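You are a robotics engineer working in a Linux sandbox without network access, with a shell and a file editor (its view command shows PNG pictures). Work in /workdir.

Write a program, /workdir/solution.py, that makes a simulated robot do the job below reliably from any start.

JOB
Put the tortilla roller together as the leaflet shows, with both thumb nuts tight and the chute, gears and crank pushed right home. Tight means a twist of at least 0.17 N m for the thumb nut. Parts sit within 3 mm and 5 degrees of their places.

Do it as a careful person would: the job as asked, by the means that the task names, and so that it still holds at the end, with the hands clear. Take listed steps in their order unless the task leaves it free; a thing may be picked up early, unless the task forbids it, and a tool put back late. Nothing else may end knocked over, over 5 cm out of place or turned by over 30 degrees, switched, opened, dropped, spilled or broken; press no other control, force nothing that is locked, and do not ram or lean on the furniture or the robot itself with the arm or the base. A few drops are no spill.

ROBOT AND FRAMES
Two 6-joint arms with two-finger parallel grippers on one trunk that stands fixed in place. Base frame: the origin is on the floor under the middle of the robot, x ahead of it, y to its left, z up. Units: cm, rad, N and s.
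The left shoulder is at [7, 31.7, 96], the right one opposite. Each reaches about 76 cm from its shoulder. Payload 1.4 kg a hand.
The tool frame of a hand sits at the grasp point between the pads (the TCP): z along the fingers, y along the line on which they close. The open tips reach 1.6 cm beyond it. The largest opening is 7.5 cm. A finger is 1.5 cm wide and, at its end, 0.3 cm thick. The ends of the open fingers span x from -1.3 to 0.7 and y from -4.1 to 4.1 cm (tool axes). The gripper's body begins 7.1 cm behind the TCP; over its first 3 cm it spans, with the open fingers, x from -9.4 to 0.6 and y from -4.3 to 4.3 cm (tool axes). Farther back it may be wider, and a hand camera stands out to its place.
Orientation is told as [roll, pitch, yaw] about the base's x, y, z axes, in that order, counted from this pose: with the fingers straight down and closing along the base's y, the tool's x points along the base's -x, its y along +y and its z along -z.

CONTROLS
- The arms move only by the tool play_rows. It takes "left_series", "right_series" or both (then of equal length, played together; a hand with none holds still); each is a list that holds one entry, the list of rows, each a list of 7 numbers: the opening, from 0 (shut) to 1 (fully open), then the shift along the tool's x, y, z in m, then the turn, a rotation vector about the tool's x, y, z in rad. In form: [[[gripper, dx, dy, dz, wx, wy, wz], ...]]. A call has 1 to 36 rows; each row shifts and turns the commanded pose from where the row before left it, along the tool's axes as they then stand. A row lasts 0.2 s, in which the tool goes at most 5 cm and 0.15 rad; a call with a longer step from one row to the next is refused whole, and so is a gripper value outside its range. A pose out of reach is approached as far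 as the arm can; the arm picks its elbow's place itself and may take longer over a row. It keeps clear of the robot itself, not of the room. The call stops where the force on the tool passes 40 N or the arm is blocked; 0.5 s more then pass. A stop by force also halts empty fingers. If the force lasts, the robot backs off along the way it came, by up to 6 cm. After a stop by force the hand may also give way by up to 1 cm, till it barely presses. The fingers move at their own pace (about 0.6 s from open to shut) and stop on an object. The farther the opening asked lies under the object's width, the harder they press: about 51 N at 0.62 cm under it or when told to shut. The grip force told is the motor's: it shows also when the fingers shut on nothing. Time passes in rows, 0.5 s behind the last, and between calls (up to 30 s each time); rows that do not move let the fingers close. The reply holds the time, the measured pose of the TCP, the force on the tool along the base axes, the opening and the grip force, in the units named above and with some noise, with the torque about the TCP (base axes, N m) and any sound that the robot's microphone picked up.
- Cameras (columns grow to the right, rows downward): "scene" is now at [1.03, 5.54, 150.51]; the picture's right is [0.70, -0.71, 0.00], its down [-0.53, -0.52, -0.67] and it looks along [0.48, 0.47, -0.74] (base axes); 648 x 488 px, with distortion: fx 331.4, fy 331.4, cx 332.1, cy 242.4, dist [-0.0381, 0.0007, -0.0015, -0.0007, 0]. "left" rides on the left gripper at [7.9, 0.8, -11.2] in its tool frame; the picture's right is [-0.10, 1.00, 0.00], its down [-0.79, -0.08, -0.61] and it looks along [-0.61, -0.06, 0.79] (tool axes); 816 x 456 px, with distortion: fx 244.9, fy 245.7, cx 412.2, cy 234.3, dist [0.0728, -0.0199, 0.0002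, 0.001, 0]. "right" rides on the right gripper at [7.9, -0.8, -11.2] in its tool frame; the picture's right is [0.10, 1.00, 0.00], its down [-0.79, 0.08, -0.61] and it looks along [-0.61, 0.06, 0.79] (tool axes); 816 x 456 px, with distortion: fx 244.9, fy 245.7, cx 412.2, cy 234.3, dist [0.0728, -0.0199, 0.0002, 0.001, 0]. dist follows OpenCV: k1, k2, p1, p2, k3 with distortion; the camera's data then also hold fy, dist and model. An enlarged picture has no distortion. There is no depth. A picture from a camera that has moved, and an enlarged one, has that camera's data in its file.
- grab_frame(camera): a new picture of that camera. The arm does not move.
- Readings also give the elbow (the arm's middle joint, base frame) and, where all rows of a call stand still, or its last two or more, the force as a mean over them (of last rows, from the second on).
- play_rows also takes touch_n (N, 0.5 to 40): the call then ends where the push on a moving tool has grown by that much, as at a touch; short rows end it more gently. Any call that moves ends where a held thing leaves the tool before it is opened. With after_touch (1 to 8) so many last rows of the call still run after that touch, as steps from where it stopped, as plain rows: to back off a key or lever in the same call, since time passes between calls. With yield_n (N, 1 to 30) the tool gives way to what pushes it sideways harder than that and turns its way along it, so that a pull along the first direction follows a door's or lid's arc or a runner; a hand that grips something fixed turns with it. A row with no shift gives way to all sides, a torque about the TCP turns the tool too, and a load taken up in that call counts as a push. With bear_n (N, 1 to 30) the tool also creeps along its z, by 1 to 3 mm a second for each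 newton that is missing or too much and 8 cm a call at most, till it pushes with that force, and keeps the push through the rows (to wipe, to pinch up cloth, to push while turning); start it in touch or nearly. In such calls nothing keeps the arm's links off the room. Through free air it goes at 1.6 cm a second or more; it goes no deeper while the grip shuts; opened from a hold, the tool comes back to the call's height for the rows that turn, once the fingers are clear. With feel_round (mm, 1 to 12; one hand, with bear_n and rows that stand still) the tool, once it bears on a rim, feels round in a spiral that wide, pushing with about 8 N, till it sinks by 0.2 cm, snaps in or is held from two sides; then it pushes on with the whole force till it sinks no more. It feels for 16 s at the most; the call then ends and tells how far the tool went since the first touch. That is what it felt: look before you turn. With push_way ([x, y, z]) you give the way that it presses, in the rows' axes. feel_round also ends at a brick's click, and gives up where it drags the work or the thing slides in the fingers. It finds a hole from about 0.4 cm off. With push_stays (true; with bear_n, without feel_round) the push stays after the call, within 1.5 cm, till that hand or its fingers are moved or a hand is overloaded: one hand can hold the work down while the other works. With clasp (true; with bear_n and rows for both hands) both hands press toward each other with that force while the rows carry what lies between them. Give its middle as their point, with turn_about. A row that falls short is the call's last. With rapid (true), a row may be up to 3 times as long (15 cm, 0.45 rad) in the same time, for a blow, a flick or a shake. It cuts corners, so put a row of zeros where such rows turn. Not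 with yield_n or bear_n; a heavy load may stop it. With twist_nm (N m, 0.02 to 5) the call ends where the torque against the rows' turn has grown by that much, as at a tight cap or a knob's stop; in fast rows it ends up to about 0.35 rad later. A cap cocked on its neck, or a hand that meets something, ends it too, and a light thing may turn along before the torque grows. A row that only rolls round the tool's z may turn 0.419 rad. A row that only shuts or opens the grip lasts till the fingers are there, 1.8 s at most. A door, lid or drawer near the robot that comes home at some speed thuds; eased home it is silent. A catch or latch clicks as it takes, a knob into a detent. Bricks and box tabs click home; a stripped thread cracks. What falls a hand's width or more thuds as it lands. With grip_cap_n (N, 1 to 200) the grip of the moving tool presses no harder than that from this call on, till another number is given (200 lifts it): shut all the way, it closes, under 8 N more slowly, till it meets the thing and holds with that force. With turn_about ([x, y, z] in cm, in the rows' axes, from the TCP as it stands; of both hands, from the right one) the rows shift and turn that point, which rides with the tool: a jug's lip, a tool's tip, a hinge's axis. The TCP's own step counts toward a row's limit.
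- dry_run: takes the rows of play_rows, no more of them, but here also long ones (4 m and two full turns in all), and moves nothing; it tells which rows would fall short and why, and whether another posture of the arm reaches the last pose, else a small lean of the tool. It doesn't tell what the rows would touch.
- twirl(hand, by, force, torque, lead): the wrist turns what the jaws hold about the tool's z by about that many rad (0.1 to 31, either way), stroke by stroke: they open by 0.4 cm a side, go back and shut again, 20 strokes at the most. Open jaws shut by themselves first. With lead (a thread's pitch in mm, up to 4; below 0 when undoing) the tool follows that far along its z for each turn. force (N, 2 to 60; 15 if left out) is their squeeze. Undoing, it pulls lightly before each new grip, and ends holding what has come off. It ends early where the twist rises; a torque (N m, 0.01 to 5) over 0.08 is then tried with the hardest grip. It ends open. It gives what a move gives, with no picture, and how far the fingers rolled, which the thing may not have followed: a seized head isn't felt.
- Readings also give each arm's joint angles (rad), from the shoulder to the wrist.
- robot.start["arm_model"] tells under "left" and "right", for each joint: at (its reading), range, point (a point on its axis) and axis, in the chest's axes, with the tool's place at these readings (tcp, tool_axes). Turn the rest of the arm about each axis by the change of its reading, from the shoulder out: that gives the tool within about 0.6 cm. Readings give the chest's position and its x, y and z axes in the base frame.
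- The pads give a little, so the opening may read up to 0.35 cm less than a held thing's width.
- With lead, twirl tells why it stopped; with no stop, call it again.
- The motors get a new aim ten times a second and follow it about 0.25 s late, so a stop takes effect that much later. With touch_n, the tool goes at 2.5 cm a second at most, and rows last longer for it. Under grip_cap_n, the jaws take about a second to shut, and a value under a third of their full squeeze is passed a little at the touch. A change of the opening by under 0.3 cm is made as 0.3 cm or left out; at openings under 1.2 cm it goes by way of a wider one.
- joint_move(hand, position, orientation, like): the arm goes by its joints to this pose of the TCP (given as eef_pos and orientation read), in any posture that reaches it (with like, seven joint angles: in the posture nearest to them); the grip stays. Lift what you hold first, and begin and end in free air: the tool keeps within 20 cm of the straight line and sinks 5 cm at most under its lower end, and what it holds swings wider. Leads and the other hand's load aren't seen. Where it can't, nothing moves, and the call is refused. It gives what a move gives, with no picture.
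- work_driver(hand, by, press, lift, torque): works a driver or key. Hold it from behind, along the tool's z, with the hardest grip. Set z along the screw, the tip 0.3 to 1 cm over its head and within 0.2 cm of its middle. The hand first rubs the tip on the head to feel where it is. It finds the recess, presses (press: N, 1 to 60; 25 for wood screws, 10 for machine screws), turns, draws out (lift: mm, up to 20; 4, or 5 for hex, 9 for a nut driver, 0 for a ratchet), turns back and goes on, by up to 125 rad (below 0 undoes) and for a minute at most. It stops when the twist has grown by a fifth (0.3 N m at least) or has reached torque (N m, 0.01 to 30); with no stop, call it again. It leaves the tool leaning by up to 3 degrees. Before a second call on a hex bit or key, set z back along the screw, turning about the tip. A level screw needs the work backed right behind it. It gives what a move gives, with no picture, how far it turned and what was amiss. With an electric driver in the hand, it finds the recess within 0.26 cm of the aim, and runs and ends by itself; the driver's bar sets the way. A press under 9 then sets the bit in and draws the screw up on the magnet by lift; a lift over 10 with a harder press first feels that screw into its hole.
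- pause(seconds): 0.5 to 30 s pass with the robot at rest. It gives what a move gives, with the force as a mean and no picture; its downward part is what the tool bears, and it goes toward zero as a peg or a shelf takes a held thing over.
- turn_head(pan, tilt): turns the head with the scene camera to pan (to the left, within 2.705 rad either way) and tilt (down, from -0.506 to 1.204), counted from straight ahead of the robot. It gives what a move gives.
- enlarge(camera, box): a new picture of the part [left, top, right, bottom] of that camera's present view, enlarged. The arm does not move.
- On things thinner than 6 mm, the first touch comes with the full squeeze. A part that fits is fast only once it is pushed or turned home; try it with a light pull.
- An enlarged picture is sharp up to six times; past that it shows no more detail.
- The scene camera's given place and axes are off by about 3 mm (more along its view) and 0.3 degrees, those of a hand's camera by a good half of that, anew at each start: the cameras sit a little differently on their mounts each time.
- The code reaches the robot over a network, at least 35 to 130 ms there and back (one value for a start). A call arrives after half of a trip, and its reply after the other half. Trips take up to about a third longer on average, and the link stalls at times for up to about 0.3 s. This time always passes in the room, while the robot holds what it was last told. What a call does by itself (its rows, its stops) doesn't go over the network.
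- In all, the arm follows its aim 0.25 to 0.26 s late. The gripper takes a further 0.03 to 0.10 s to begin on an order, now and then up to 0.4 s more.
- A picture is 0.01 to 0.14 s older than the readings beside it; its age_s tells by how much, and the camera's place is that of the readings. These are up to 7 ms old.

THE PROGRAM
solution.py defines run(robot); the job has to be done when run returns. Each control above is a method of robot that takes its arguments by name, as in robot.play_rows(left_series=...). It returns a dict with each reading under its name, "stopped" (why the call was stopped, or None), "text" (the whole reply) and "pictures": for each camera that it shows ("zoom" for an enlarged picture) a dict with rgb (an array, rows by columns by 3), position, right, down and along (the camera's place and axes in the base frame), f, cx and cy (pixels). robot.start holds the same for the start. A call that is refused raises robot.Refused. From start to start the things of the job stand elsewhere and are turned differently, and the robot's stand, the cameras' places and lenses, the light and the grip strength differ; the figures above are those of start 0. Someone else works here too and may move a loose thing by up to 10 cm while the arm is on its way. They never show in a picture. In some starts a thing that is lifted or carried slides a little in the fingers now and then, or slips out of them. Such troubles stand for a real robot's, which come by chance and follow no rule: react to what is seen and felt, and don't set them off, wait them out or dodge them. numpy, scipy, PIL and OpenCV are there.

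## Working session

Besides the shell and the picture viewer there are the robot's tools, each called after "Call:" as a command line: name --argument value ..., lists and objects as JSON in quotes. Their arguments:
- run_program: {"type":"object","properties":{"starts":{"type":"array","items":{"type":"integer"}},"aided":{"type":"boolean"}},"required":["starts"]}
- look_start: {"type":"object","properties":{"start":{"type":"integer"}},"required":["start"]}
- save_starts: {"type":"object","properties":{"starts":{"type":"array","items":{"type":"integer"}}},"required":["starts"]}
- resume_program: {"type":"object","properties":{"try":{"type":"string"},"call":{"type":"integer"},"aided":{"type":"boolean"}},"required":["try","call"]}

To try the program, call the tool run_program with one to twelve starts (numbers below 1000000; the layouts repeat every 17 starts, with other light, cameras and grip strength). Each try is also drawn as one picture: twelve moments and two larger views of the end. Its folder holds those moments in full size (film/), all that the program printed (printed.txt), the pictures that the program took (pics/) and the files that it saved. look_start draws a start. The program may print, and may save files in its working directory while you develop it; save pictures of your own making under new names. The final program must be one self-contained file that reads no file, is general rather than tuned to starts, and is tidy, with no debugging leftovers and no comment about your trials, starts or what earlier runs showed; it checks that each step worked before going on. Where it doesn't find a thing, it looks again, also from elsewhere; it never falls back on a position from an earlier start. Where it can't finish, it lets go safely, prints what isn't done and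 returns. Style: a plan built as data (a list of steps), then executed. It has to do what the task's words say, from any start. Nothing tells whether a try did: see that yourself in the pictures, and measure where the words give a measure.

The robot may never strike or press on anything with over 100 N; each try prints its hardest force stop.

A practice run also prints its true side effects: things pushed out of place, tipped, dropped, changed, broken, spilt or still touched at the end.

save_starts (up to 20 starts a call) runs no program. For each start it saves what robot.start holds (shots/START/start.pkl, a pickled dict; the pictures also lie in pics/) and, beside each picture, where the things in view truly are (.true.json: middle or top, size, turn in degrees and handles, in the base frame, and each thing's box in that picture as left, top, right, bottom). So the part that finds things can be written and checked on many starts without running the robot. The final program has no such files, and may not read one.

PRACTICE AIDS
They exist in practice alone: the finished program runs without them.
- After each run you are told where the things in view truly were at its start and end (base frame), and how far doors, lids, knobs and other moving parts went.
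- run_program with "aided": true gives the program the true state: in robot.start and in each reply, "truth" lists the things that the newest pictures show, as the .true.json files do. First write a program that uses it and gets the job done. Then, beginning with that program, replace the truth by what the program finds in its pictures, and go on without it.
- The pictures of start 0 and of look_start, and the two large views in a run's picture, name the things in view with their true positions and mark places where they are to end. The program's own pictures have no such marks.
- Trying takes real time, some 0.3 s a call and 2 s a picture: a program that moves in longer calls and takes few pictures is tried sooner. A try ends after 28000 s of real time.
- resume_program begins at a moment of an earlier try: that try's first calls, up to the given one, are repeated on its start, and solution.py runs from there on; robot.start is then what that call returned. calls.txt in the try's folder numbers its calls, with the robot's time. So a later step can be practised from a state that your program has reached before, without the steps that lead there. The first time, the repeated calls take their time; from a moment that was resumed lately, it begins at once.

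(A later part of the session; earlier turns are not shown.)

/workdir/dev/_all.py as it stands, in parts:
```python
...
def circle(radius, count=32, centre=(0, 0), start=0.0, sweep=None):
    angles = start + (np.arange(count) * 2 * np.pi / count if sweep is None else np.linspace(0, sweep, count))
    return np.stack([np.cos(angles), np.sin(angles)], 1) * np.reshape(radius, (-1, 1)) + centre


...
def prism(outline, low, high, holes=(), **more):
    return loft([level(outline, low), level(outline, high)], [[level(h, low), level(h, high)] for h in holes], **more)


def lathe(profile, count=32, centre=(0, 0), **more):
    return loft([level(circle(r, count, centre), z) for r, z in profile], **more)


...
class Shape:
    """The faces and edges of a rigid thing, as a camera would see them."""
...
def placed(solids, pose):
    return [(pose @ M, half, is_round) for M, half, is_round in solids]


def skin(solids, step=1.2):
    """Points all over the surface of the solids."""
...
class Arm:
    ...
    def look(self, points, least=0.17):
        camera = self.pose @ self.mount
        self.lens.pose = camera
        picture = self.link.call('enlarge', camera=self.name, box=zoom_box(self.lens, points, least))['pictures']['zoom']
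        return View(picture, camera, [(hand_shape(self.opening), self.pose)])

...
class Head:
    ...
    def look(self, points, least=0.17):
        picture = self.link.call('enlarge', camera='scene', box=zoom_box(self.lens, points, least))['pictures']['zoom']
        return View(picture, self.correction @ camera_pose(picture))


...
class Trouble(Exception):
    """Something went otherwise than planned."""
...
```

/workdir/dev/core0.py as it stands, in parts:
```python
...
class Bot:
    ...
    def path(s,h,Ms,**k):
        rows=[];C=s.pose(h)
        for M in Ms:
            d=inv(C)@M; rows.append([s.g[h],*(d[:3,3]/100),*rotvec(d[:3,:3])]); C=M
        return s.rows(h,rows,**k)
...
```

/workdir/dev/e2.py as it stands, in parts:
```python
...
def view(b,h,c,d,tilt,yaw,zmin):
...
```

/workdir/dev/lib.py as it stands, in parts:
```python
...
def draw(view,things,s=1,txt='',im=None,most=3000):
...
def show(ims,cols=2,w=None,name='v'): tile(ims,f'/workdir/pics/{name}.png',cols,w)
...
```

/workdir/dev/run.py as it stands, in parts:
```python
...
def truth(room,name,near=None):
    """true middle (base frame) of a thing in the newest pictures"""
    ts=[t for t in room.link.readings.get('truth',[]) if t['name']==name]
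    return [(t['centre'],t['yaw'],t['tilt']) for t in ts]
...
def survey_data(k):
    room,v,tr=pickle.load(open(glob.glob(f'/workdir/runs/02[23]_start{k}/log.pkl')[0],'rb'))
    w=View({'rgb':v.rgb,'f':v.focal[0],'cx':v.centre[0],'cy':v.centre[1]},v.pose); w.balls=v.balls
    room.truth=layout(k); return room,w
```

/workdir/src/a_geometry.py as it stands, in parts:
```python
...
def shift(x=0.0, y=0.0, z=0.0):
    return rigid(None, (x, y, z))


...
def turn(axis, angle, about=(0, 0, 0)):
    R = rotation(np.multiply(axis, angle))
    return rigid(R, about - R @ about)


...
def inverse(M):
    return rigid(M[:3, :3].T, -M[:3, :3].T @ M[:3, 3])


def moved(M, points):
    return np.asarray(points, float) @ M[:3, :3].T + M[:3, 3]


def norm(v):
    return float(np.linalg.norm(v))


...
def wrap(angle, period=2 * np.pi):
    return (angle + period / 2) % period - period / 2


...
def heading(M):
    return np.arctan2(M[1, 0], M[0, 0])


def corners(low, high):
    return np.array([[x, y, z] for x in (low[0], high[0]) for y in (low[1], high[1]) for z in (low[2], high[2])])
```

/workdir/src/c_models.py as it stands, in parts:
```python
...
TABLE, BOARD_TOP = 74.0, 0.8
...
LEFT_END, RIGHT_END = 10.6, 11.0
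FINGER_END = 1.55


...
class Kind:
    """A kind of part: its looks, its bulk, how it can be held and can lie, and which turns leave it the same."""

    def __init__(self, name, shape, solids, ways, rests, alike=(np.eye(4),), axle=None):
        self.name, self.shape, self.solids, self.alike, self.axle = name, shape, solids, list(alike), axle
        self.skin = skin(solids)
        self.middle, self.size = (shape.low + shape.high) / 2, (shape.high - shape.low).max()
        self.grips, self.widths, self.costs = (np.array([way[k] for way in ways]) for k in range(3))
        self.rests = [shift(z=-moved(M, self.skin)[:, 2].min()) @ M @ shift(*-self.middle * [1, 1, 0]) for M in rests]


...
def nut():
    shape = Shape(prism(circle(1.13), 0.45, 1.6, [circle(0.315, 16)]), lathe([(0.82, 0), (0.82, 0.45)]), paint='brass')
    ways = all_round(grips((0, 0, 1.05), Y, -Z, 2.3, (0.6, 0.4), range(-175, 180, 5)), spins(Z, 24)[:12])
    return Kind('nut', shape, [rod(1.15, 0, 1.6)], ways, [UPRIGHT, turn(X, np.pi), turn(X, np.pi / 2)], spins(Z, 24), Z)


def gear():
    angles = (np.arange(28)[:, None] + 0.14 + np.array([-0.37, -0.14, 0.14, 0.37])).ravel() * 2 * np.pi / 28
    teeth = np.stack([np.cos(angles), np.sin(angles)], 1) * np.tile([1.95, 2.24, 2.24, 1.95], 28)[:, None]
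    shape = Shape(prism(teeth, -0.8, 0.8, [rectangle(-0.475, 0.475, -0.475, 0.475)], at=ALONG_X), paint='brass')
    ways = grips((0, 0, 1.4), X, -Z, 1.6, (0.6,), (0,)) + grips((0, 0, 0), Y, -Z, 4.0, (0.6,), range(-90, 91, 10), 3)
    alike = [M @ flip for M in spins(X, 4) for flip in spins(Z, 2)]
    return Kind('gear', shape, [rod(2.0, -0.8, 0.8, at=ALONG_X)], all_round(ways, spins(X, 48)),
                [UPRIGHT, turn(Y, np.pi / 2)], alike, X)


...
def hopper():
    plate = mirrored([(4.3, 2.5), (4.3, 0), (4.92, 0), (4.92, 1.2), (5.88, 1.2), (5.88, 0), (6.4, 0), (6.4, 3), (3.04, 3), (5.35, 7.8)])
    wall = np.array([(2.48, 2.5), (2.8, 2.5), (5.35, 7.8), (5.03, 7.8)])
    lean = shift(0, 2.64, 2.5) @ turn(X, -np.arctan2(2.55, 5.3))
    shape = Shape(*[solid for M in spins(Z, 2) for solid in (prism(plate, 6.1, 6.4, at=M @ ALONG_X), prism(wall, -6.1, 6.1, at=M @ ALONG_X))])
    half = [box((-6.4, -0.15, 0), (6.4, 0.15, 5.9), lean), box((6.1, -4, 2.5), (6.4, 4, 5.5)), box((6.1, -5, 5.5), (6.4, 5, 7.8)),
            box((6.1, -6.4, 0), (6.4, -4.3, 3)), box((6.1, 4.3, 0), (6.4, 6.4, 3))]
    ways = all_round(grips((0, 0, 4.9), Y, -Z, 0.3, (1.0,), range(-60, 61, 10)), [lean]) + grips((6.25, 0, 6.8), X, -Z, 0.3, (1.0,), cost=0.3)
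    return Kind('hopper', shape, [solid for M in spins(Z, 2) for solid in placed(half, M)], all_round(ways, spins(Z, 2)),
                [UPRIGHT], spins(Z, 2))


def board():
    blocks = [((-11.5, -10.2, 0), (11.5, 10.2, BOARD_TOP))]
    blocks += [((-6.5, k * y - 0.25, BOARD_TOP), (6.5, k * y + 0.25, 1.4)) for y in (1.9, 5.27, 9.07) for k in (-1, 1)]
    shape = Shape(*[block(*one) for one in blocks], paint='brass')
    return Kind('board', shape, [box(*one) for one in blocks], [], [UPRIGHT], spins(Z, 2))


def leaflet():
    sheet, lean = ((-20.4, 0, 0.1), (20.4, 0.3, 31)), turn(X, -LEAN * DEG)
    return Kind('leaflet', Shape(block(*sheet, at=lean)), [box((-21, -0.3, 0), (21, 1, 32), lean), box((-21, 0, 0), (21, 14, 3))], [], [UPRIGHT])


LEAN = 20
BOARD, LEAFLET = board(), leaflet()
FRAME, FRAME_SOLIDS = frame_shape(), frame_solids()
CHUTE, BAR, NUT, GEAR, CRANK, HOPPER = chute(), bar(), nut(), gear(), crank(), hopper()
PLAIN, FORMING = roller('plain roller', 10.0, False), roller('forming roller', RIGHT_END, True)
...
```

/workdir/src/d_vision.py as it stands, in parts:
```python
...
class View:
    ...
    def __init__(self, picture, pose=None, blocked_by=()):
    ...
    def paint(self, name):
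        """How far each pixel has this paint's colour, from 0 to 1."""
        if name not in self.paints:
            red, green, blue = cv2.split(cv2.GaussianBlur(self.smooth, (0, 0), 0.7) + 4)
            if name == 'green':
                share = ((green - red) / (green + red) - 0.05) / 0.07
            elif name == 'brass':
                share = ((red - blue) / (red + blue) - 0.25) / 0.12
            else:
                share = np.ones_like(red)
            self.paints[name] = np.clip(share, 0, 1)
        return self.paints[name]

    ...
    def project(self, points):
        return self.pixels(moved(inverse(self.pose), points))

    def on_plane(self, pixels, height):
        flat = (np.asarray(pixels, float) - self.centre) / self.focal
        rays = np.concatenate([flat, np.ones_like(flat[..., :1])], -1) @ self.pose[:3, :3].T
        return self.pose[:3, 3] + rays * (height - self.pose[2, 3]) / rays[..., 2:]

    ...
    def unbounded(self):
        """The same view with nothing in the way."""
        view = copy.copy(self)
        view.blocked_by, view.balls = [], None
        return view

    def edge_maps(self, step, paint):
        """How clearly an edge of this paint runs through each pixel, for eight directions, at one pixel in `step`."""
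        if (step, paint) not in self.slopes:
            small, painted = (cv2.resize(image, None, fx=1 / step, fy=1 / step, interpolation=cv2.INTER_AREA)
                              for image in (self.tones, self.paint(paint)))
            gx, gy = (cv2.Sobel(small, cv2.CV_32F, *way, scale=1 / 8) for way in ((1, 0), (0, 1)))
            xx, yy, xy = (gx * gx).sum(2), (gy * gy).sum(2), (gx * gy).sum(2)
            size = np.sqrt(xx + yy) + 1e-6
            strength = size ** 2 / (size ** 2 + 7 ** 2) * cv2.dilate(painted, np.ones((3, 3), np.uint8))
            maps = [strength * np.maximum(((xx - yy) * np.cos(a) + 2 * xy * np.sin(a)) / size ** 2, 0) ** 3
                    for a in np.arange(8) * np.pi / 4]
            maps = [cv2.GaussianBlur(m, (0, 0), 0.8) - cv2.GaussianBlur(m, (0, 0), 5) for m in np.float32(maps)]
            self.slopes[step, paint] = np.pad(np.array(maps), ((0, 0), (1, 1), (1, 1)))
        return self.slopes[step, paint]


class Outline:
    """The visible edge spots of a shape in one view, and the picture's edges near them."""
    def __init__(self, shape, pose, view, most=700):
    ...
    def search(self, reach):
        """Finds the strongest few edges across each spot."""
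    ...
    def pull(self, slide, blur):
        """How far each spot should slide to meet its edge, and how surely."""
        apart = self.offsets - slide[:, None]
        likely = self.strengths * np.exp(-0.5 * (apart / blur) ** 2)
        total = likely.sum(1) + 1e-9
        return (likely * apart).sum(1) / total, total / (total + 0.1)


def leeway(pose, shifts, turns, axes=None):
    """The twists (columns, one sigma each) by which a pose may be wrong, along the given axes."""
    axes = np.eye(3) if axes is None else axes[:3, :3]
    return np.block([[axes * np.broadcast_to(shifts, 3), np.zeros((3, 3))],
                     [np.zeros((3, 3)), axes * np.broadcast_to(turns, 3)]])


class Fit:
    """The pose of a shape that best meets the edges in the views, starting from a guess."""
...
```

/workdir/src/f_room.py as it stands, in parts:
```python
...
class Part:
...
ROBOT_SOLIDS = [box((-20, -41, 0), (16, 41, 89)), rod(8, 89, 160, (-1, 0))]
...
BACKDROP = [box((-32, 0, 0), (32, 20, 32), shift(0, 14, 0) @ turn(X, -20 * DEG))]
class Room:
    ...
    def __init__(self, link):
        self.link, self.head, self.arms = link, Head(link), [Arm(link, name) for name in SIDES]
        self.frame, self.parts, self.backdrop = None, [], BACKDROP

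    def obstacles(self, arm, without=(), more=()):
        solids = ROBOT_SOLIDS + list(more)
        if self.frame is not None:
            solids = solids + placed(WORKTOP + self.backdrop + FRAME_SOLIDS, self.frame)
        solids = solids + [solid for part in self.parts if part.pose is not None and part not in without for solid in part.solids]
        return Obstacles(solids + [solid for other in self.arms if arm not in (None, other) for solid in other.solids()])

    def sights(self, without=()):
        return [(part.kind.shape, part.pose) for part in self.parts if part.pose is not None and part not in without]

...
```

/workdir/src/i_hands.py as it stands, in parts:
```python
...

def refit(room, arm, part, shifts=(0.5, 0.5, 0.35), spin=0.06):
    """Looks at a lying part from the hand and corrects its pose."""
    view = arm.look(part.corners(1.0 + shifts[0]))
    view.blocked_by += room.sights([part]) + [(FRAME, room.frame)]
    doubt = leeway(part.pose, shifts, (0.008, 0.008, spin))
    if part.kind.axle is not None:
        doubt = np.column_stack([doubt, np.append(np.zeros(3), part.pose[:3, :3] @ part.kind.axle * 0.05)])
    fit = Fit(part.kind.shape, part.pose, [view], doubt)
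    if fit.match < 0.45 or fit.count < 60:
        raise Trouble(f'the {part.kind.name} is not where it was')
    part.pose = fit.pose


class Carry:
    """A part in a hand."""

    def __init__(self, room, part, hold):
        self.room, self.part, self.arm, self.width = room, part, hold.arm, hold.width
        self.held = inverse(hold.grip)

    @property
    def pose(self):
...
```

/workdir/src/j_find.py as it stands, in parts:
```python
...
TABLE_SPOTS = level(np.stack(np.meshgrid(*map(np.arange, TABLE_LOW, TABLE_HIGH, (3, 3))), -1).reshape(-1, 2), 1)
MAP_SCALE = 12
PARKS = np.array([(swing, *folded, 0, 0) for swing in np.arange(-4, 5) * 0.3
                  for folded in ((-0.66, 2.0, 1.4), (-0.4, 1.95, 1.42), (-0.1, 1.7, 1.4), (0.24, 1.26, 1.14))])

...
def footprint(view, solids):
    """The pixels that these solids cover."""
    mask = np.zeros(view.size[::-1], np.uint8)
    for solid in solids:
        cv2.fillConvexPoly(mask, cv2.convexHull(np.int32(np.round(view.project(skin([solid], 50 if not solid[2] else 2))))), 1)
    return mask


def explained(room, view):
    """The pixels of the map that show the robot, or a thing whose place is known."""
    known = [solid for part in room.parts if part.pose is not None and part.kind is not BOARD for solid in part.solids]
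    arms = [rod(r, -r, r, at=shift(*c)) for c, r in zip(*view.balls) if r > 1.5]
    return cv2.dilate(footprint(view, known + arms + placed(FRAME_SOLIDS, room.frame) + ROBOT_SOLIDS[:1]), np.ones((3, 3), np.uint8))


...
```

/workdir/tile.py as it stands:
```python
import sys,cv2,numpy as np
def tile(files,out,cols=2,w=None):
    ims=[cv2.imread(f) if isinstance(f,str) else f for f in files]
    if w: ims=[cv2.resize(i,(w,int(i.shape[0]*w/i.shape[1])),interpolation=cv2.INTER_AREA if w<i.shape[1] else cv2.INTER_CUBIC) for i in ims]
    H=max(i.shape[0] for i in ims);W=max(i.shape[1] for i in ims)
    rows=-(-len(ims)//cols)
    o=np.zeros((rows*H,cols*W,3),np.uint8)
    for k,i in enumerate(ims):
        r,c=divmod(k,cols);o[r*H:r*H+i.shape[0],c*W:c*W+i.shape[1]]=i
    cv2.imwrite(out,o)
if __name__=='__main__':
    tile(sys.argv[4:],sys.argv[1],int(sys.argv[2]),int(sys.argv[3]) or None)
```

View /workdir/pics/v.png

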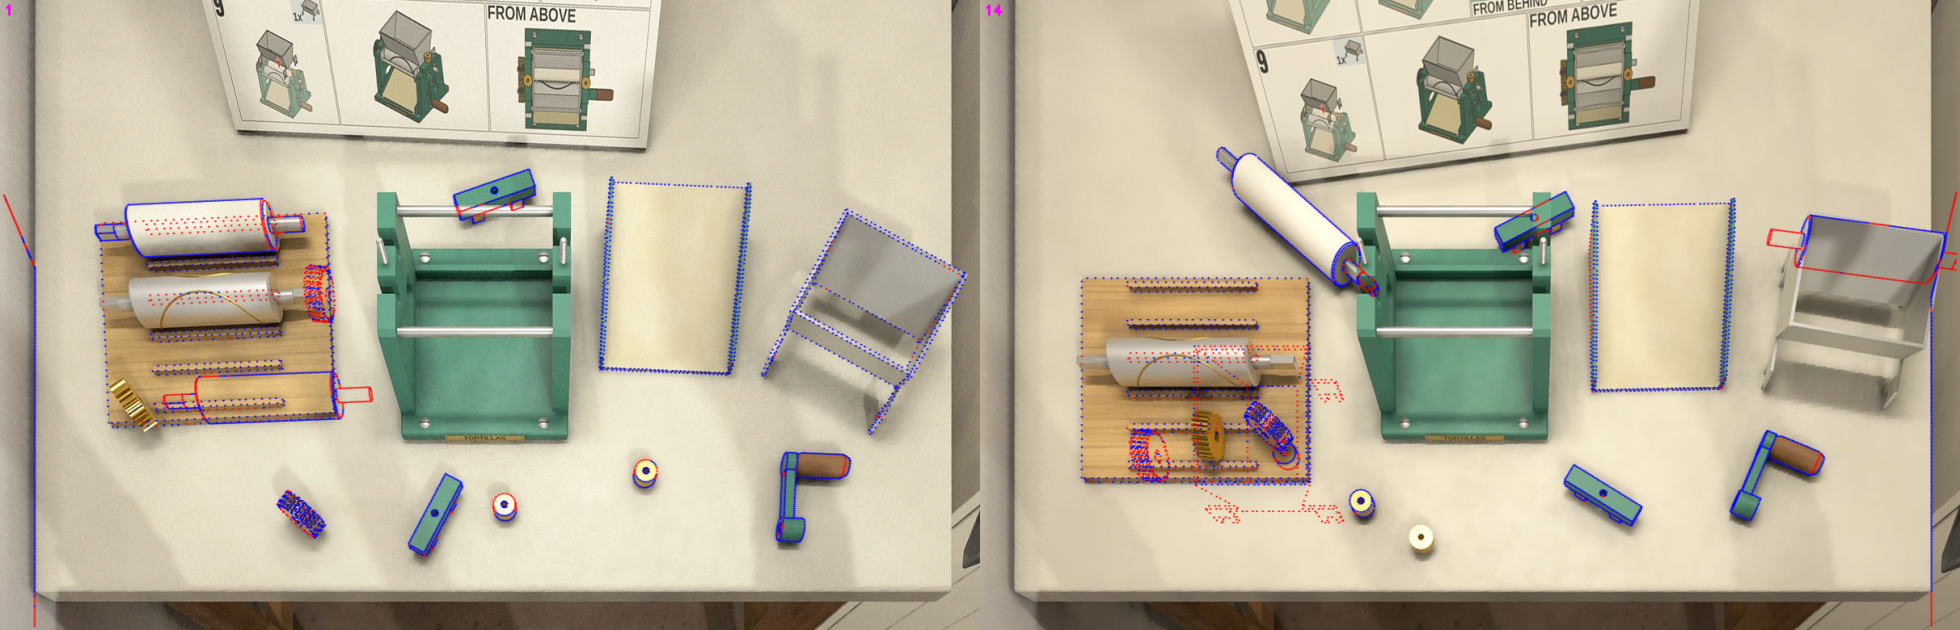

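```bash
cd /workdir; python - <<'F'
p='/workdir/src/c_models.py'; s=open(p).read()
s=s.replace("def __init__(self, name, shape, solids, ways, rests, alike=(np.eye(4),), axle=None):","def __init__(self, name, colour, shape, solids, ways, rests, alike=(np.eye(4),), axle=None):")
s=s.replace("        self.skin = skin(solids)\n","""        self.colour, self.skin = colour, skin(solids)
        self.core = np.array([moved(M, share * half * (np.arange(3) == half.argmax())) for M, half, _ in solids for share in (-0.6, 0, 0.6)])
""")
for a,b in (("'chute'","'any'"),("'bar'","'green'"),("'nut'","'any'"),("'gear'","'gold'"),("'crank'","'green'"),("'hopper'","'pale'"),("'board'","'brass'"),("'leaflet'","'any'"),("name","'pale'")):
    s=s.replace(f"return Kind({a}, ",f"return Kind({a}, {b}, ")
s=s.replace("shape = Shape(prism(circle(1.13), 0.45, 1.6, [circle(0.315, 16)]), lathe([(0.82, 0), (0.82, 0.45)]), paint='brass')","shape = Shape(prism(circle(1.13), 0.45, 1.6, [circle(0.315, 16)]), lathe([(0.82, 0), (0.82, 0.45)], paint='brass'))")
open(p,'w').write(s)
p='/workdir/src/d_vision.py'; s=open(p).read()
a=s.index("            if name == 'green':"); b=s.index("            self.paints[name] =")
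s=s[:a]+'''            greenness, warmth = (green - red) / (green + red), (red - blue) / (red + blue)
            share = {'green': (greenness - 0.05) / 0.07, 'brass': (warmth - 0.25) / 0.12, 'gold': (warmth - 0.5) / 0.12,
                     'pale': np.minimum((0.35 - warmth) / 0.1, (0.1 - greenness) / 0.05), 'any': np.ones_like(red)}[name]
'''+s[b:]
open(p,'w').write(s)
p='/workdir/src/j_find.py'; s=open(p).read()
s=s[:s.index("def explained")]+'''def unexplained(room, view):
    """The pixels of the map that show neither the robot, nor the table's rim, nor a thing whose place is known."""
    known = [solid for part in room.parts if part.pose is not None and part.kind is not BOARD for solid in part.solids]
    arms = [rod(r, -r, r, at=shift(*c)) for c, r in zip(*view.balls) if r > 1.5]
    taken = footprint(view, known + arms + placed(FRAME_SOLIDS + TABLE_RIM, room.frame) + ROBOT_SOLIDS[:1])
    return 1 - cv2.dilate(taken, np.ones((3, 3), np.uint8))


def lying(kind, rests):
    """The unlike ways in which a thing can lie: each of its rests at close enough headings."""
    for rest in rests:
        same = 2 if kind.axle is not None else sum((rest @ M @ inverse(rest))[2, 2] > 0.99 for M in kind.alike)
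        on_end = kind.axle is not None and abs(rest[2, :3] @ kind.axle) > 0.9
        half = 0.01 if on_end else 0.55 if kind is LEAFLET else np.pi / same
        for yaw in np.arange(-half, half, min(1.1 / min(kind.size, 16), 0.26)):
            yield turn(Z, yaw) @ rest


def candidates(room, view, kind, rests, free):
    """The places on the map where the kind's outline meets the most edges and encloses its colour, best first."""
    step, cell = (2 if kind.size < 3 else 3 if kind.size < 10 else 4), 16
    span, border = cell * MAP_SCALE // step + 1, 60 * MAP_SCALE // step
    free, colour = (cv2.resize(np.float32(image), None, fx=1 / step, fy=1 / step, interpolation=cv2.INTER_AREA)
                    for image in (free, cv2.blur(view.paint(kind.colour), (7, 7))))
    maps = [np.pad(view.edge_maps(step, paint)[:, 1:-1, 1:-1] * free, ((0, 0), (border,) * 2, (border,) * 2)) for paint in kind.shape.paints]
    colour, found = np.pad(colour, border), []

    def windows(pixels):
        cells = np.floor((pixels + 0.5) / step).astype(int) + border - span // 2
        return [(slice(row, row + span), slice(column, column + span)) for column, row in cells]

    spots = [(x, 20) for x in (-8, 8)] if kind is LEAFLET else [(x, y) for x in range(-40, 41, cell) for y in range(-17, 16, cell)]
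    for x, y in spots:
        for pose in lying(kind, rests):
            pose = room.frame @ shift(x, y) @ pose
            outline = Outline(kind.shape, pose, view.unbounded(), 200)
            score = np.mean([maps[paint][way][window] for paint, way, window in zip(outline.painted, outline.ways, windows(outline.pixels))], 0)
            score *= 0.2 + np.mean([colour[window] for window in windows(view.project(moved(pose, kind.core)))], 0)
            centre = moved(pose, kind.middle)
            for _ in range(2):
                row, column = np.unravel_index(score.argmax(), score.shape)
                there = view.on_plane(view.project(centre) + (np.array([column, row]) - span // 2) * step, centre[2])
                found.append((score[row, column], shift(*there - centre) @ pose))
                cv2.circle(score, (int(column), int(row)), 2 * MAP_SCALE // step, 0, -1)
    chosen = []
    for score, pose in sorted(found, key=lambda entry: -entry[0])[:200]:
        if sum(norm(moved(pose, kind.middle) - moved(other, kind.middle)) < 1.5 for _, other in chosen) < 3:
            chosen.append((score, pose))
    return chosen[:15]


def set_down(room, view, kind, pose):
    """The pose that looks the same in the view, with the thing resting on the board or on the table."""
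    centre = moved(pose, kind.middle)
    height = centre[2] - moved(pose, kind.skin)[:, 2].min() + room.ground(centre)
    return shift(*view.on_plane(view.project(centre), height) - centre) @ pose


def sightings(room, view, kind, rests):
    """Fits of the kind on the map with how well each convinces, best first."""
    free, found = unexplained(room, view), []
    view.blocked_by = room.sights([room.board]) + [(FRAME, room.frame)]
    for score, pose in candidates(room, view, kind, rests, free):
        pose = set_down(room, view, kind, pose)
        fit = Fit(kind.shape, pose, [view], leeway(pose, (0.4, 0.4, 0.01), (0.002, 0.002, 0.06)), most=280)
        columns, rows = np.clip(view.project(moved(fit.pose, kind.core)).astype(int), 0, view.size - 1).T
        colour = np.average(cv2.blur(view.paint(kind.colour), (7, 7))[rows, columns], weights=free[rows, columns] + 0.01)
        found.append((fit.match * (0.5 + 0.5 * colour) * min(score / 0.12, 1) ** 0.5, fit))
    return sorted(found, key=lambda entry: -entry[0])
'''
s=s.replace("MAP_SCALE = 12\n","MAP_SCALE = 12\nTABLE_RIM = [box((-60, -40, 0), (-46, 60, 0.01)), box((47, -40, 0), (48, 60, 0.01)), box((-60, -40, 0), (60, -24.6, 0.01))]\n")
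open(p,'w').write(s)
p='/workdir/src/f_room.py'; s=open(p).read()
s=s.replace("self.frame, self.parts, self.backdrop = None, [], BACKDROP","""self.frame, self.board, self.leaflet = None, Part(BOARD), Part(LEAFLET)
        self.parts = [self.leaflet, self.board]

    def ground(self, point):
        on_board = self.board.pose is not None and (np.abs(moved(inverse(self.board.pose), point))[:2] < BOARD.shape.high[:2]).all()
        return TABLE + BOARD_TOP * on_board""")
s=s.replace("WORKTOP + self.backdrop + FRAME_SOLIDS","WORKTOP + FRAME_SOLIDS + BACKDROP * (self.leaflet.pose is None)")
open(p,'w').write(s)
F
cd dev; cat > t14.py <<'F'
from run import *
for k in map(int,sys.argv[1:]):
    room,v=survey_data(k); room.board,room.leaflet=Part(BOARD),Part(LEAFLET); room.parts=[]; out=f'{k}'
    for kind,n in ((LEAFLET,1),(BOARD,1),(CHUTE,1),(HOPPER,1),(PLAIN,2),(CRANK,1),(BAR,2),(GEAR,2),(NUT,2)):
        tr=[p.centre for p in room.truth.parts if p.kind.name[-4:]==kind.name[-4:]]; got=[]; out+=f' {kind.name[:3]}'
        for s,f in sightings(room,v,kind,kind.rests[:2 if kind in(CRANK,GEAR) else 1]):
            if len(got)<=n and all(norm(moved(f.pose,kind.middle)-g.centre)>1.7 for g in got):
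                got.append(Part(kind,f.pose)); e=min([norm((got[-1].centre-x)[:2]) for x in tr]+[99])
                out+=f' {s*100:.0f}'+('!' if 1.4<e<99 else '') if len(got)<=n else f'({s*100:.0f})'
        room.parts+=got[:n]
        if kind is BOARD: room.board=got[0]
    print(out,flush=True)
    v.blocked_by=[]; cv2.imwrite(f'/workdir/pics/m{k}.png',draw(v,room.sights(),txt=str(k),most=500))
F
(python t14.py 0 1 2 3 4 5 6 7 8 > /tmp/a.txt & python t14.py 9 10 11 12 13 14 15 16 > /tmp/b.txt; wait); cat /tmp/a.txt /tmp/b.txt
```

```text
0 lea 79(52) boa 34(12) chu 87(53) hop 81(24) pla 75 42!(37) cra 65(28) bar 81 78!(75) gea 65 18!(17) nut 86 84(66)
1 lea 86(58) boa 49(39) chu 87(54) hop 81(52) pla 78 75(41) cra 71(30) bar 84! 82(81) gea 59 54(21) nut 86 85(75)
2 lea 86(60) boa 65(46) chu 71(37) hop 78(28) pla 75 75(41) cra 72(32) bar 86 72(69) gea 57 56(22) nut 87 86(68)
3 lea 74(49) boa 46(35) chu 79(45) hop 78(42) pla 74 73(41) cra 68(30) bar 80 66(36) gea 66 63(39) nut 84 84(65)
4 lea 77(49) boa 47(34) chu 78(39) hop 81(31) pla 75 74(36) cra 66(26) bar 87! 84(70) gea 69 60(33) nut 85 85(71)
5 lea 86(48) boa 59(34) chu 88(55) hop 77(34) pla 81 76(48) cra 73(28) bar 83 76(75) gea 75 71(34) nut 87 87(58)
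6 lea 83(56) boa 54(39) chu 85(48) hop 80(31) pla 77 73(42) cra 69(33) bar 84 84!(82) gea 48 43!(28) nut 86 84(68)
7 lea 86(50) boa 67(41) chu 80(50) hop 79(36) pla 73 64(51) cra 69(29) bar 83 66(35) gea 64 58(16) nut 85 85(62)
8 lea 71(51) boa 62(39) chu 83(41) hop 78(35) pla 73 63(36) cra 70(32) bar 85! 80(77) gea 67 63(25) nut 84 83(69)
9 lea 81(52) boa 53(36) chu 88(53) hop 83(32) pla 80 78(33) cra 70(29) bar 84 74(65) gea 75 59(18) nut 85 84(61)
10 lea 78(48) boa 66(41) chu 77(42) hop 78(32) pla 74 72(48) cra 73(30) bar 83 83(80) gea 60 33(28) nut 84 84(66)
11 lea 85(63) boa 51(37) chu 86(47) hop 80(51) pla 78 75(54) cra 74(36) bar 90 83(47) gea 72 60(42) nut 87 85(61)
12 lea 83(57) boa 51(38) chu 80(45) hop 77(28) pla 79 75(44) cra 69(30) bar 73 71(40) gea 68 57(37) nut 86 85(71)
13 lea 64(54) boa 64(44) chu 87(52) hop 79(34) pla 74 71(47) cra 74(34) bar 88 85(50) gea 68 65(32) nut 85 83(69)
14 lea 82(54) boa 64(43) chu 80(47) hop 77(33) pla 77 76(44) cra 70(32) bar 83 81!(80) gea 69 36(31) nut 83 82(70)
15 lea 86(58) boa 66(42) chu 70(40) hop 77(28) pla 75 69(43) cra 71(45) bar 89 85(83) gea 63 39!(34) nut 85 84(64)
16 lea 78(53) boa 50(38) chu 80(44) hop 79(34) pla 80 78(43) cra 59(24) bar 84 78(77) gea 78 76(30) nut 85 85(63)
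```

```bash
cd /workdir; python - <<'F'
import cv2,sys
sys.path.insert(0,'.')
from tile import tile
tile([cv2.imread(f'pics/m{k}.png')[130:760,40:960] for k in (1,4,6,8,14,15)],'pics/v.png',3,640)
F
```

```text
(no output)
```

View /workdir/pics/v.png

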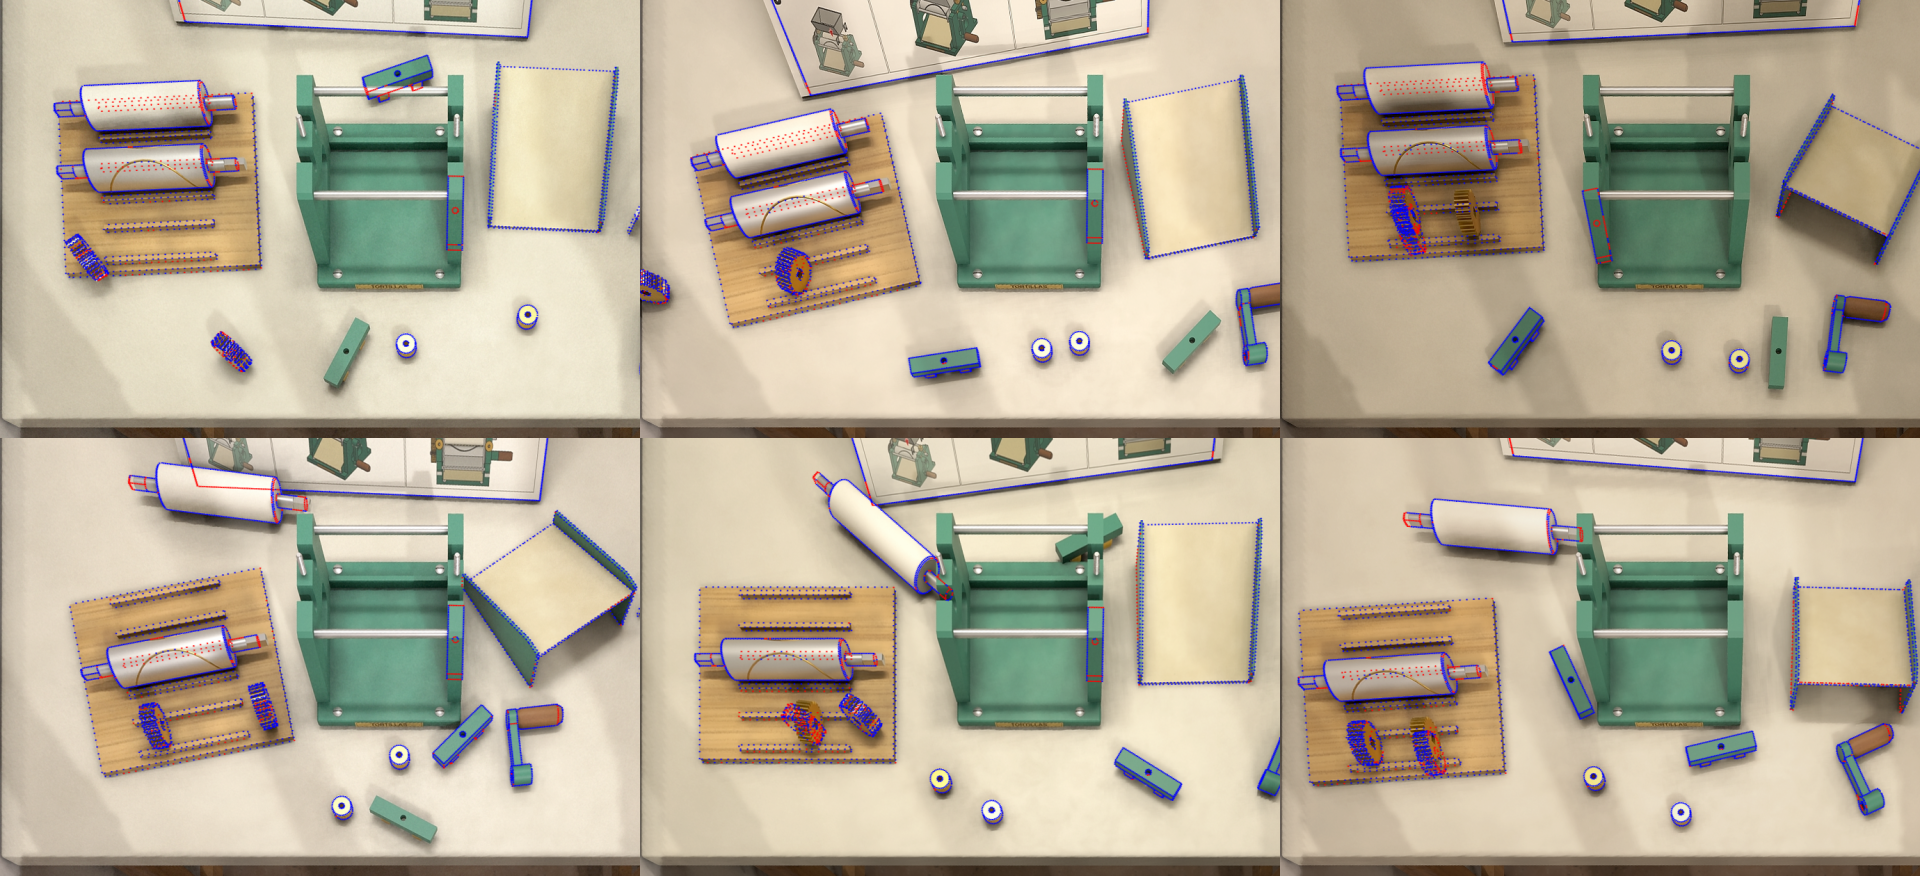

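```bash
cd /workdir/dev; cat > t15.py <<'F'
from run import *
ims=[]
for k in (1,6,10,14,15,11,5,3):
    room,v=survey_data(k); c=np.mean([v.project(p.centre) for p in room.truth.parts if p.kind is GEAR][-1:],0).astype(int)
    sl=(slice(max(c[1]-70,0),c[1]+70),slice(max(c[0]-100,0),c[0]+100))
    r,g,b=cv2.split(v.smooth+4); w=(r-b)/(r+b)
    table=np.median(v.smooth.reshape(-1,3),0); r,g,b=cv2.split((v.smooth+4)/table); w2=(g-b)/(g+b)
    im=np.vstack([v.rgb[sl][:,:,::-1]]+[np.repeat(np.uint8(np.clip(x[sl],0,1)*255)[...,None],3,2) for x in (v.paint('gold'),(w2-.2)/.4)])
    ims.append(im)
show(ims,8,245)
F
python t15.py
```

```text
(no output)
```

View /workdir/pics/v.png

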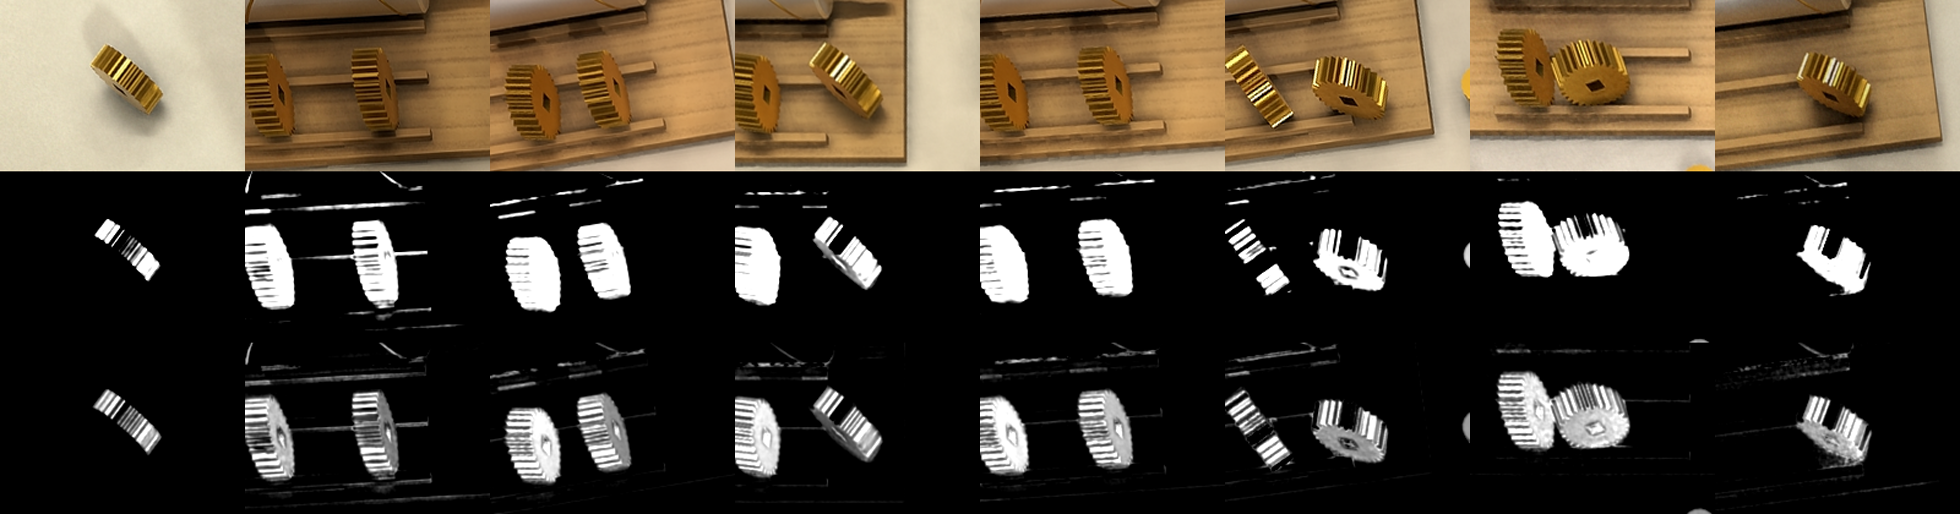

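```bash
cd /workdir; python - <<'F'
p='/workdir/src/d_vision.py'; s=open(p).read()
s=s.replace('''    def edge_maps(self''','''    def stencil(self, paint, size):
        """The same view, showing nothing but the patches of this paint, with gaps of `size` pixels closed."""
        view, disc = copy.copy(self), cv2.getStructuringElement(cv2.MORPH_ELLIPSE, (int(size) | 1,) * 2)
        patches = cv2.morphologyEx(self.paint(paint), cv2.MORPH_CLOSE, disc)
        view.tones, view.slopes = cv2.merge([cv2.GaussianBlur(patches, (0, 0), size / 8) * 60] * 3), {}
        return view

    def edge_maps(self''')
open(p,'w').write(s)
p='/workdir/src/c_models.py'; s=open(p).read()
s=s.replace("LEAN = 20\n","LEAN = 20\nGEAR_BLANK = Shape(lathe([(2.17, -0.8), (2.17, 0.8)], at=ALONG_X))\n")
open(p,'w').write(s)
p='/workdir/src/j_find.py'; s=open(p).read()
s=s.replace("cv2.dilate(taken, np.ones((3, 3), np.uint8))","cv2.dilate(taken, np.ones((5, 5), np.uint8))")
s=s.replace("""    step, cell = (2 if""","""    shape, edges = (GEAR_BLANK, view.stencil('gold', 0.7 * MAP_SCALE)) if kind is GEAR else (kind.shape, view)
    step, cell = (2 if""")
s=s.replace("np.pad(view.edge_maps(step, paint)[:, 1:-1, 1:-1] * free, ((0, 0), (border,) * 2, (border,) * 2)) for paint in kind.shape.paints]","np.pad(edges.edge_maps(step, paint)[:, 1:-1, 1:-1] * free, ((0, 0), (border,) * 2, (border,) * 2)) for paint in shape.paints]")
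s=s.replace("Outline(kind.shape, pose, view.unbounded(), 200)","Outline(shape, pose, view.unbounded(), 200)")
s=s.replace("""        fit = Fit(kind.shape, pose, [view], leeway(pose, (0.4, 0.4, 0.01), (0.002, 0.002, 0.06)), most=280)
""","""        fit = fit_lying(kind, pose, view, (0.4, 0.4, 0.01), 0.06, 280)
""")
s=s.replace("""        found.append((fit.match * (0.5 + 0.5 * colour) * min(score / 0.12, 1) ** 0.5, fit))""","""        found.append((fit.match * (0.5 + 0.5 * colour) * (min(score / 0.12, 1) * min(0.1 + 2 * free[rows, columns].mean(), 1)) ** 0.5, fit))""")
open(p,'w').write(s)
p='/workdir/src/i_hands.py'; s=open(p).read()
a=s.index("def refit("); b=s.index("class Carry")
s=s[:a]+'''def fit_lying(kind, pose, view, shifts, yaw, most=700):
    """Fits a part that lies on a level surface. A gear is fitted by its patch of colour first, then by its teeth."""
    def doubt(shifts, yaw):
        free = leeway(pose, shifts, (0.005, 0.005, yaw))
        return free if kind.axle is None else np.column_stack([free, np.append(np.zeros(3), pose[:3, :3] @ kind.axle * 0.05)])

    if kind is not GEAR:
        return Fit(kind.shape, pose, [view], doubt(shifts, yaw), most=most)
    if shifts[0] > 0.2:
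        patches = view.stencil('gold', 0.7 * view.focal[0] / moved(inverse(view.pose), pose[:3, 3])[2])
        pose = Fit(GEAR_BLANK, pose, [patches], leeway(pose, shifts, (0.005, 0.005, yaw)), most=280).pose
    narrow = doubt(np.minimum(shifts, 0.15), min(yaw, 0.05))
    return max((Fit(kind.shape, pose @ turn(X, phase * TOOTH), [view], narrow, most=most) for phase in (-1 / 3, 0, 1 / 3)),
               key=lambda fit: fit.match)


def refit(room, arm, part, shifts=(0.5, 0.5, 0.35), yaw=0.06):
    """Looks at a lying part from the hand and corrects its pose."""
    view = arm.look(part.corners(1.0 + shifts[0]))
    view.blocked_by += room.sights([part, room.board]) + [(FRAME, room.frame)]
    fit = fit_lying(part.kind, part.pose, view, shifts, yaw)
    if fit.match < 0.45 or fit.count < 60:
        raise Trouble(f'the {part.kind.name} is not where it was')
    part.pose = fit.pose


'''+s[b:]
open(p,'w').write(s)
p='/workdir/src/c_models.py'; s=open(p).read()
s=s.replace("FINGER_END = 1.55\n","TOOTH, FINGER_END = 2 * np.pi / 28, 1.55\n").replace(".ravel() * 2 * np.pi / 28",".ravel() * TOOTH")
open(p,'w').write(s)
F
cd dev; python - <<'F'
s=open('t14.py').read()
s=s.replace("tr=[p.centre for p in room.truth.parts if p.kind.name[-4:]==kind.name[-4:]]","tr=[p for p in room.truth.parts if p.kind.name[-4:]==kind.name[-4:]]")
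s=s.replace("e=min([norm((got[-1].centre-x)[:2]) for x in tr]+[99])","e,ye=min([(norm((got[-1].centre-x.centre)[:2]),wrap(heading(f.pose)-heading(x.pose),np.pi)/DEG) for x in tr]+[(99,0)])")
s=s.replace("('!' if 1.4<e<99 else '')","('!' if 1.4<e<99 else '')+(f'<{ye:.0f}>' if abs(ye)>4 and kind is not NUT else '')").replace(">1.7 for g",">2.1 for g")
open('t14.py','w').write(s)
F
(python t14.py 0 1 2 3 4 5 6 7 8 > /tmp/a.txt & python t14.py 9 10 11 12 13 14 15 16 > /tmp/b.txt; wait); cat /tmp/a.txt /tmp/b.txt
```

```text
0 lea 81(52) boa 8(7) chu 87(52) hop 82(26) pla 77 43!(29) cra 64(28) bar 82 75(26) gea 70 19!<-5>(7) nut 85 84(41)
1 lea 87(60) boa 49(40) chu 88(55) hop 81(34) pla 79 76(43) cra 71(30) bar 82 81(39) gea 65 56(25) nut 86 85(46)
2 lea 87(60) boa 65(46) chu 74(38) hop 79(34) pla 76 75(42) cra 71(31) bar 86 73(34) gea 63 55(43) nut 87 86(57)
3 lea 73(48) boa 46(36) chu 79(48) hop 78(45) pla 75 73(39) cra 68(31) bar 80 67(23) gea 76<51> 71(32) nut 84 84(50)
4 lea 80(50) boa 47(35) chu 78(40) hop 81(30) pla 78 74(34) cra 66(26) bar 84 69(22) gea 81 68(28) nut 85 85(47)
5 lea 87(52) boa 59(35) chu 88(56) hop 78(34) pla 82 77(33) cra 73(29) bar 84 77(56) gea 79 77(14) nut 87 87(58)
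6 lea 85(57) boa 54(39) chu 85(49) hop 79(31) pla 76 75(44) cra 70(33) bar 86 84(41) gea 73 72(35) nut 86 84(54)
7 lea 86(51) boa 68(41) chu 81(54) hop 79(34) pla 74 66(52) cra 69(29) bar 83 65(26) gea 72 66 nut 85 85(51)
8 lea 72(51) boa 63(39) chu 84(42) hop 78(33) pla 74 67(45) cra 69(32) bar 80 77(24) gea 73 70(34) nut 84 83(60)
9 lea 82(52) boa 52(36) chu 88(55) hop 82(32) pla 81 80(34) cra 70(29) bar 84 73(27) gea 79 78 nut 85 84(55)
10 lea 81(48) boa 66(41) chu 78(47) hop 78(35) pla 77 75(44) cra 73(30) bar 84 83(20) gea 82 76(8) nut 84 84(45)
11 lea 86(63) boa 52(36) chu 86(46) hop 80(52) pla 79 76(54) cra 75(36) bar 90 83(47) gea 73 62(19) nut 87 85(47)
12 lea 84(56) boa 50(39) chu 81(45) hop 77(30) pla 80 77(45) cra 70(30) bar 73 72(21) gea 81 57(16) nut 86 85(50)
13 lea 71(55) boa 65(44) chu 87(53) hop 80(37) pla 75 74(34) cra 74(35) bar 88 85(43) gea 76 69(18) nut 87 83(53)
14 lea 84(55) boa 64(44) chu 80(51) hop 79(35) pla 78 78(29) cra 71(33) bar 83 79(29) gea 80 73(41) nut 82 82(47)
15 lea 87(58) boa 66(43) chu 71(41) hop 77(28) pla 76 72(38) cra 71(45) bar 89 85(48) gea 79 77(17) nut 85 84(54)
16 lea 79(54) boa 49(38) chu 79(50) hop 80(32) pla 80 78(41) cra 60(24) bar 84 78(28) gea 82 80(27) nut 85 85(59)
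```

```bash
cd /workdir/dev; cat > t16.py <<'F'
from run import *
def end_match(kind,pose,view):
    best=0
    for spin in np.arange(6)*np.pi/12:
        G=pose@turn(X,spin); f=Fit(kind.shape,G,[view],leeway(G,(.1,.1,.02),(.1,.003,.01),G),most=299)
        o=Outline(kind.shape,f.pose,view,1500); o.search(3); sure=o.pull(np.zeros(len(o.points)),.8)[1]; ends=np.abs(o.points[:,0])>8.3
        tips=np.abs(o.points[:,0])>9.9
        best=max(best,sure[ends].mean()+sure[tips].mean())
    return best
for k in range(1,17):
    room,v=survey_data(k); v.blocked_by=[(FRAME,room.frame)]; out=f'{k} '
    table=np.median(v.smooth.sum(2))
    for p in room.truth.parts[:3]:
        if p.kind not in(PLAIN,FORMING): continue
        P=shift(*p.centre-[0,0,0])@turn(Z,heading(p.pose))@shift(*-p.kind.middle)
        P=Fit(p.kind.shape,P,[v],leeway(P,(.6,.6,.01),(.002,.002,.03)),most=299).pose
        m=footprint(v,[rod(1.7,-6,6,at=P@ALONG_X)])>0
        out+=f'| {p.kind.name[:4]} lum {np.percentile(v.smooth.sum(2)[m],[30,50]).round()/table} gold {v.paint("brass")[m].mean():.3f} ends {end_match(p.kind,P,v):.2f} {end_match(p.kind,P@turn(Z,np.pi),v):.2f} '
    print(out)
F
python t16.py
```

```text
1 | plai lum [0.945 1.17 ] gold 0.001 ends 1.46 0.68 | form lum [0.798 0.892] gold 0.073 ends 1.63 1.00 
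2 | plai lum [1.157 1.256] gold 0.000 ends 1.65 0.73 | form lum [0.883 0.974] gold 0.068 ends 1.66 0.95 
3 | plai lum [0.95 1.15] gold 0.000 ends 1.59 0.75 | form lum [0.724 0.881] gold 0.091 ends 1.65 0.98 
4 | plai lum [1.058 1.246] gold 0.000 ends 1.62 0.83 | form lum [0.869 1.   ] gold 0.085 ends 1.64 1.11 
5 | plai lum [1.058 1.207] gold 0.000 ends 1.59 1.66 | form lum [0.724 0.828] gold 0.050 ends 1.69 1.05 
6 | plai lum [0.893 1.145] gold 0.017 ends 1.54 0.62 | form lum [0.746 0.886] gold 0.166 ends 1.58 0.98 
7 | plai lum [1.04  1.161] gold 0.000 ends 1.63 0.78 | form lum [0.762 0.923] gold 0.112 ends 1.58 1.13 
8 | plai lum [1.068 1.212] gold 0.000 ends 1.34 0.52 | form lum [0.852 0.984] gold 0.046 ends 1.68 1.03 
9 | plai lum [1.001 1.201] gold 0.000 ends 1.57 0.96 | form lum [0.722 0.82 ] gold 0.097 ends 1.70 1.07 
10 | plai lum [1.041 1.174] gold 0.000 ends 1.35 0.92 | form lum [0.842 0.952] gold 0.092 ends 1.68 1.10 
11 | plai lum [1.084 1.247] gold 0.000 ends 1.49 0.71 | form lum [0.816 0.929] gold 0.098 ends 1.64 0.93 
12 | plai lum [1.015 1.226] gold 0.000 ends 1.50 0.72 | form lum [0.756 0.862] gold 0.114 ends 1.65 1.05 
13 | plai lum [1.145 1.275] gold 0.000 ends 1.52 0.58 | form lum [0.729 0.89 ] gold 0.078 ends 1.67 1.03 
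14 | plai lum [1.08  1.246] gold 0.000 ends 1.13 0.66 | form lum [0.715 0.801] gold 0.089 ends 1.68 1.02 
15 | plai lum [1.049 1.184] gold 0.000 ends 1.46 0.62 | form lum [0.807 0.911] gold 0.098 ends 1.63 0.92 
16 | plai lum [1.07  1.252] gold 0.000 ends 1.45 0.84 | form lum [0.765 0.847] gold 0.090 ends 1.63 1.15 
```

```bash
cd /workdir/dev; cat > t17.py <<'F'
from run import *
ims=[]
for k in (5,14):
    room,v=survey_data(k); v.blocked_by=[(FRAME,room.frame)]; p=room.truth.parts[1]
    P=shift(*p.centre)@turn(Z,heading(p.pose))@shift(*-p.kind.middle)
    P=Fit(p.kind.shape,P,[v],leeway(P,(.6,.6,.01),(.002,.002,.03)),most=299).pose
    c=(v.project(P[:3,3])*3).astype(int)
    for G in (P,P@turn(Z,np.pi)): ims.append(draw(v,[(PLAIN.shape,G)],s=3)[c[1]-350:c[1]+350,c[0]-380:c[0]+380])
show(ims,4,480)
F
python t17.py
```

```text
(no output)
```

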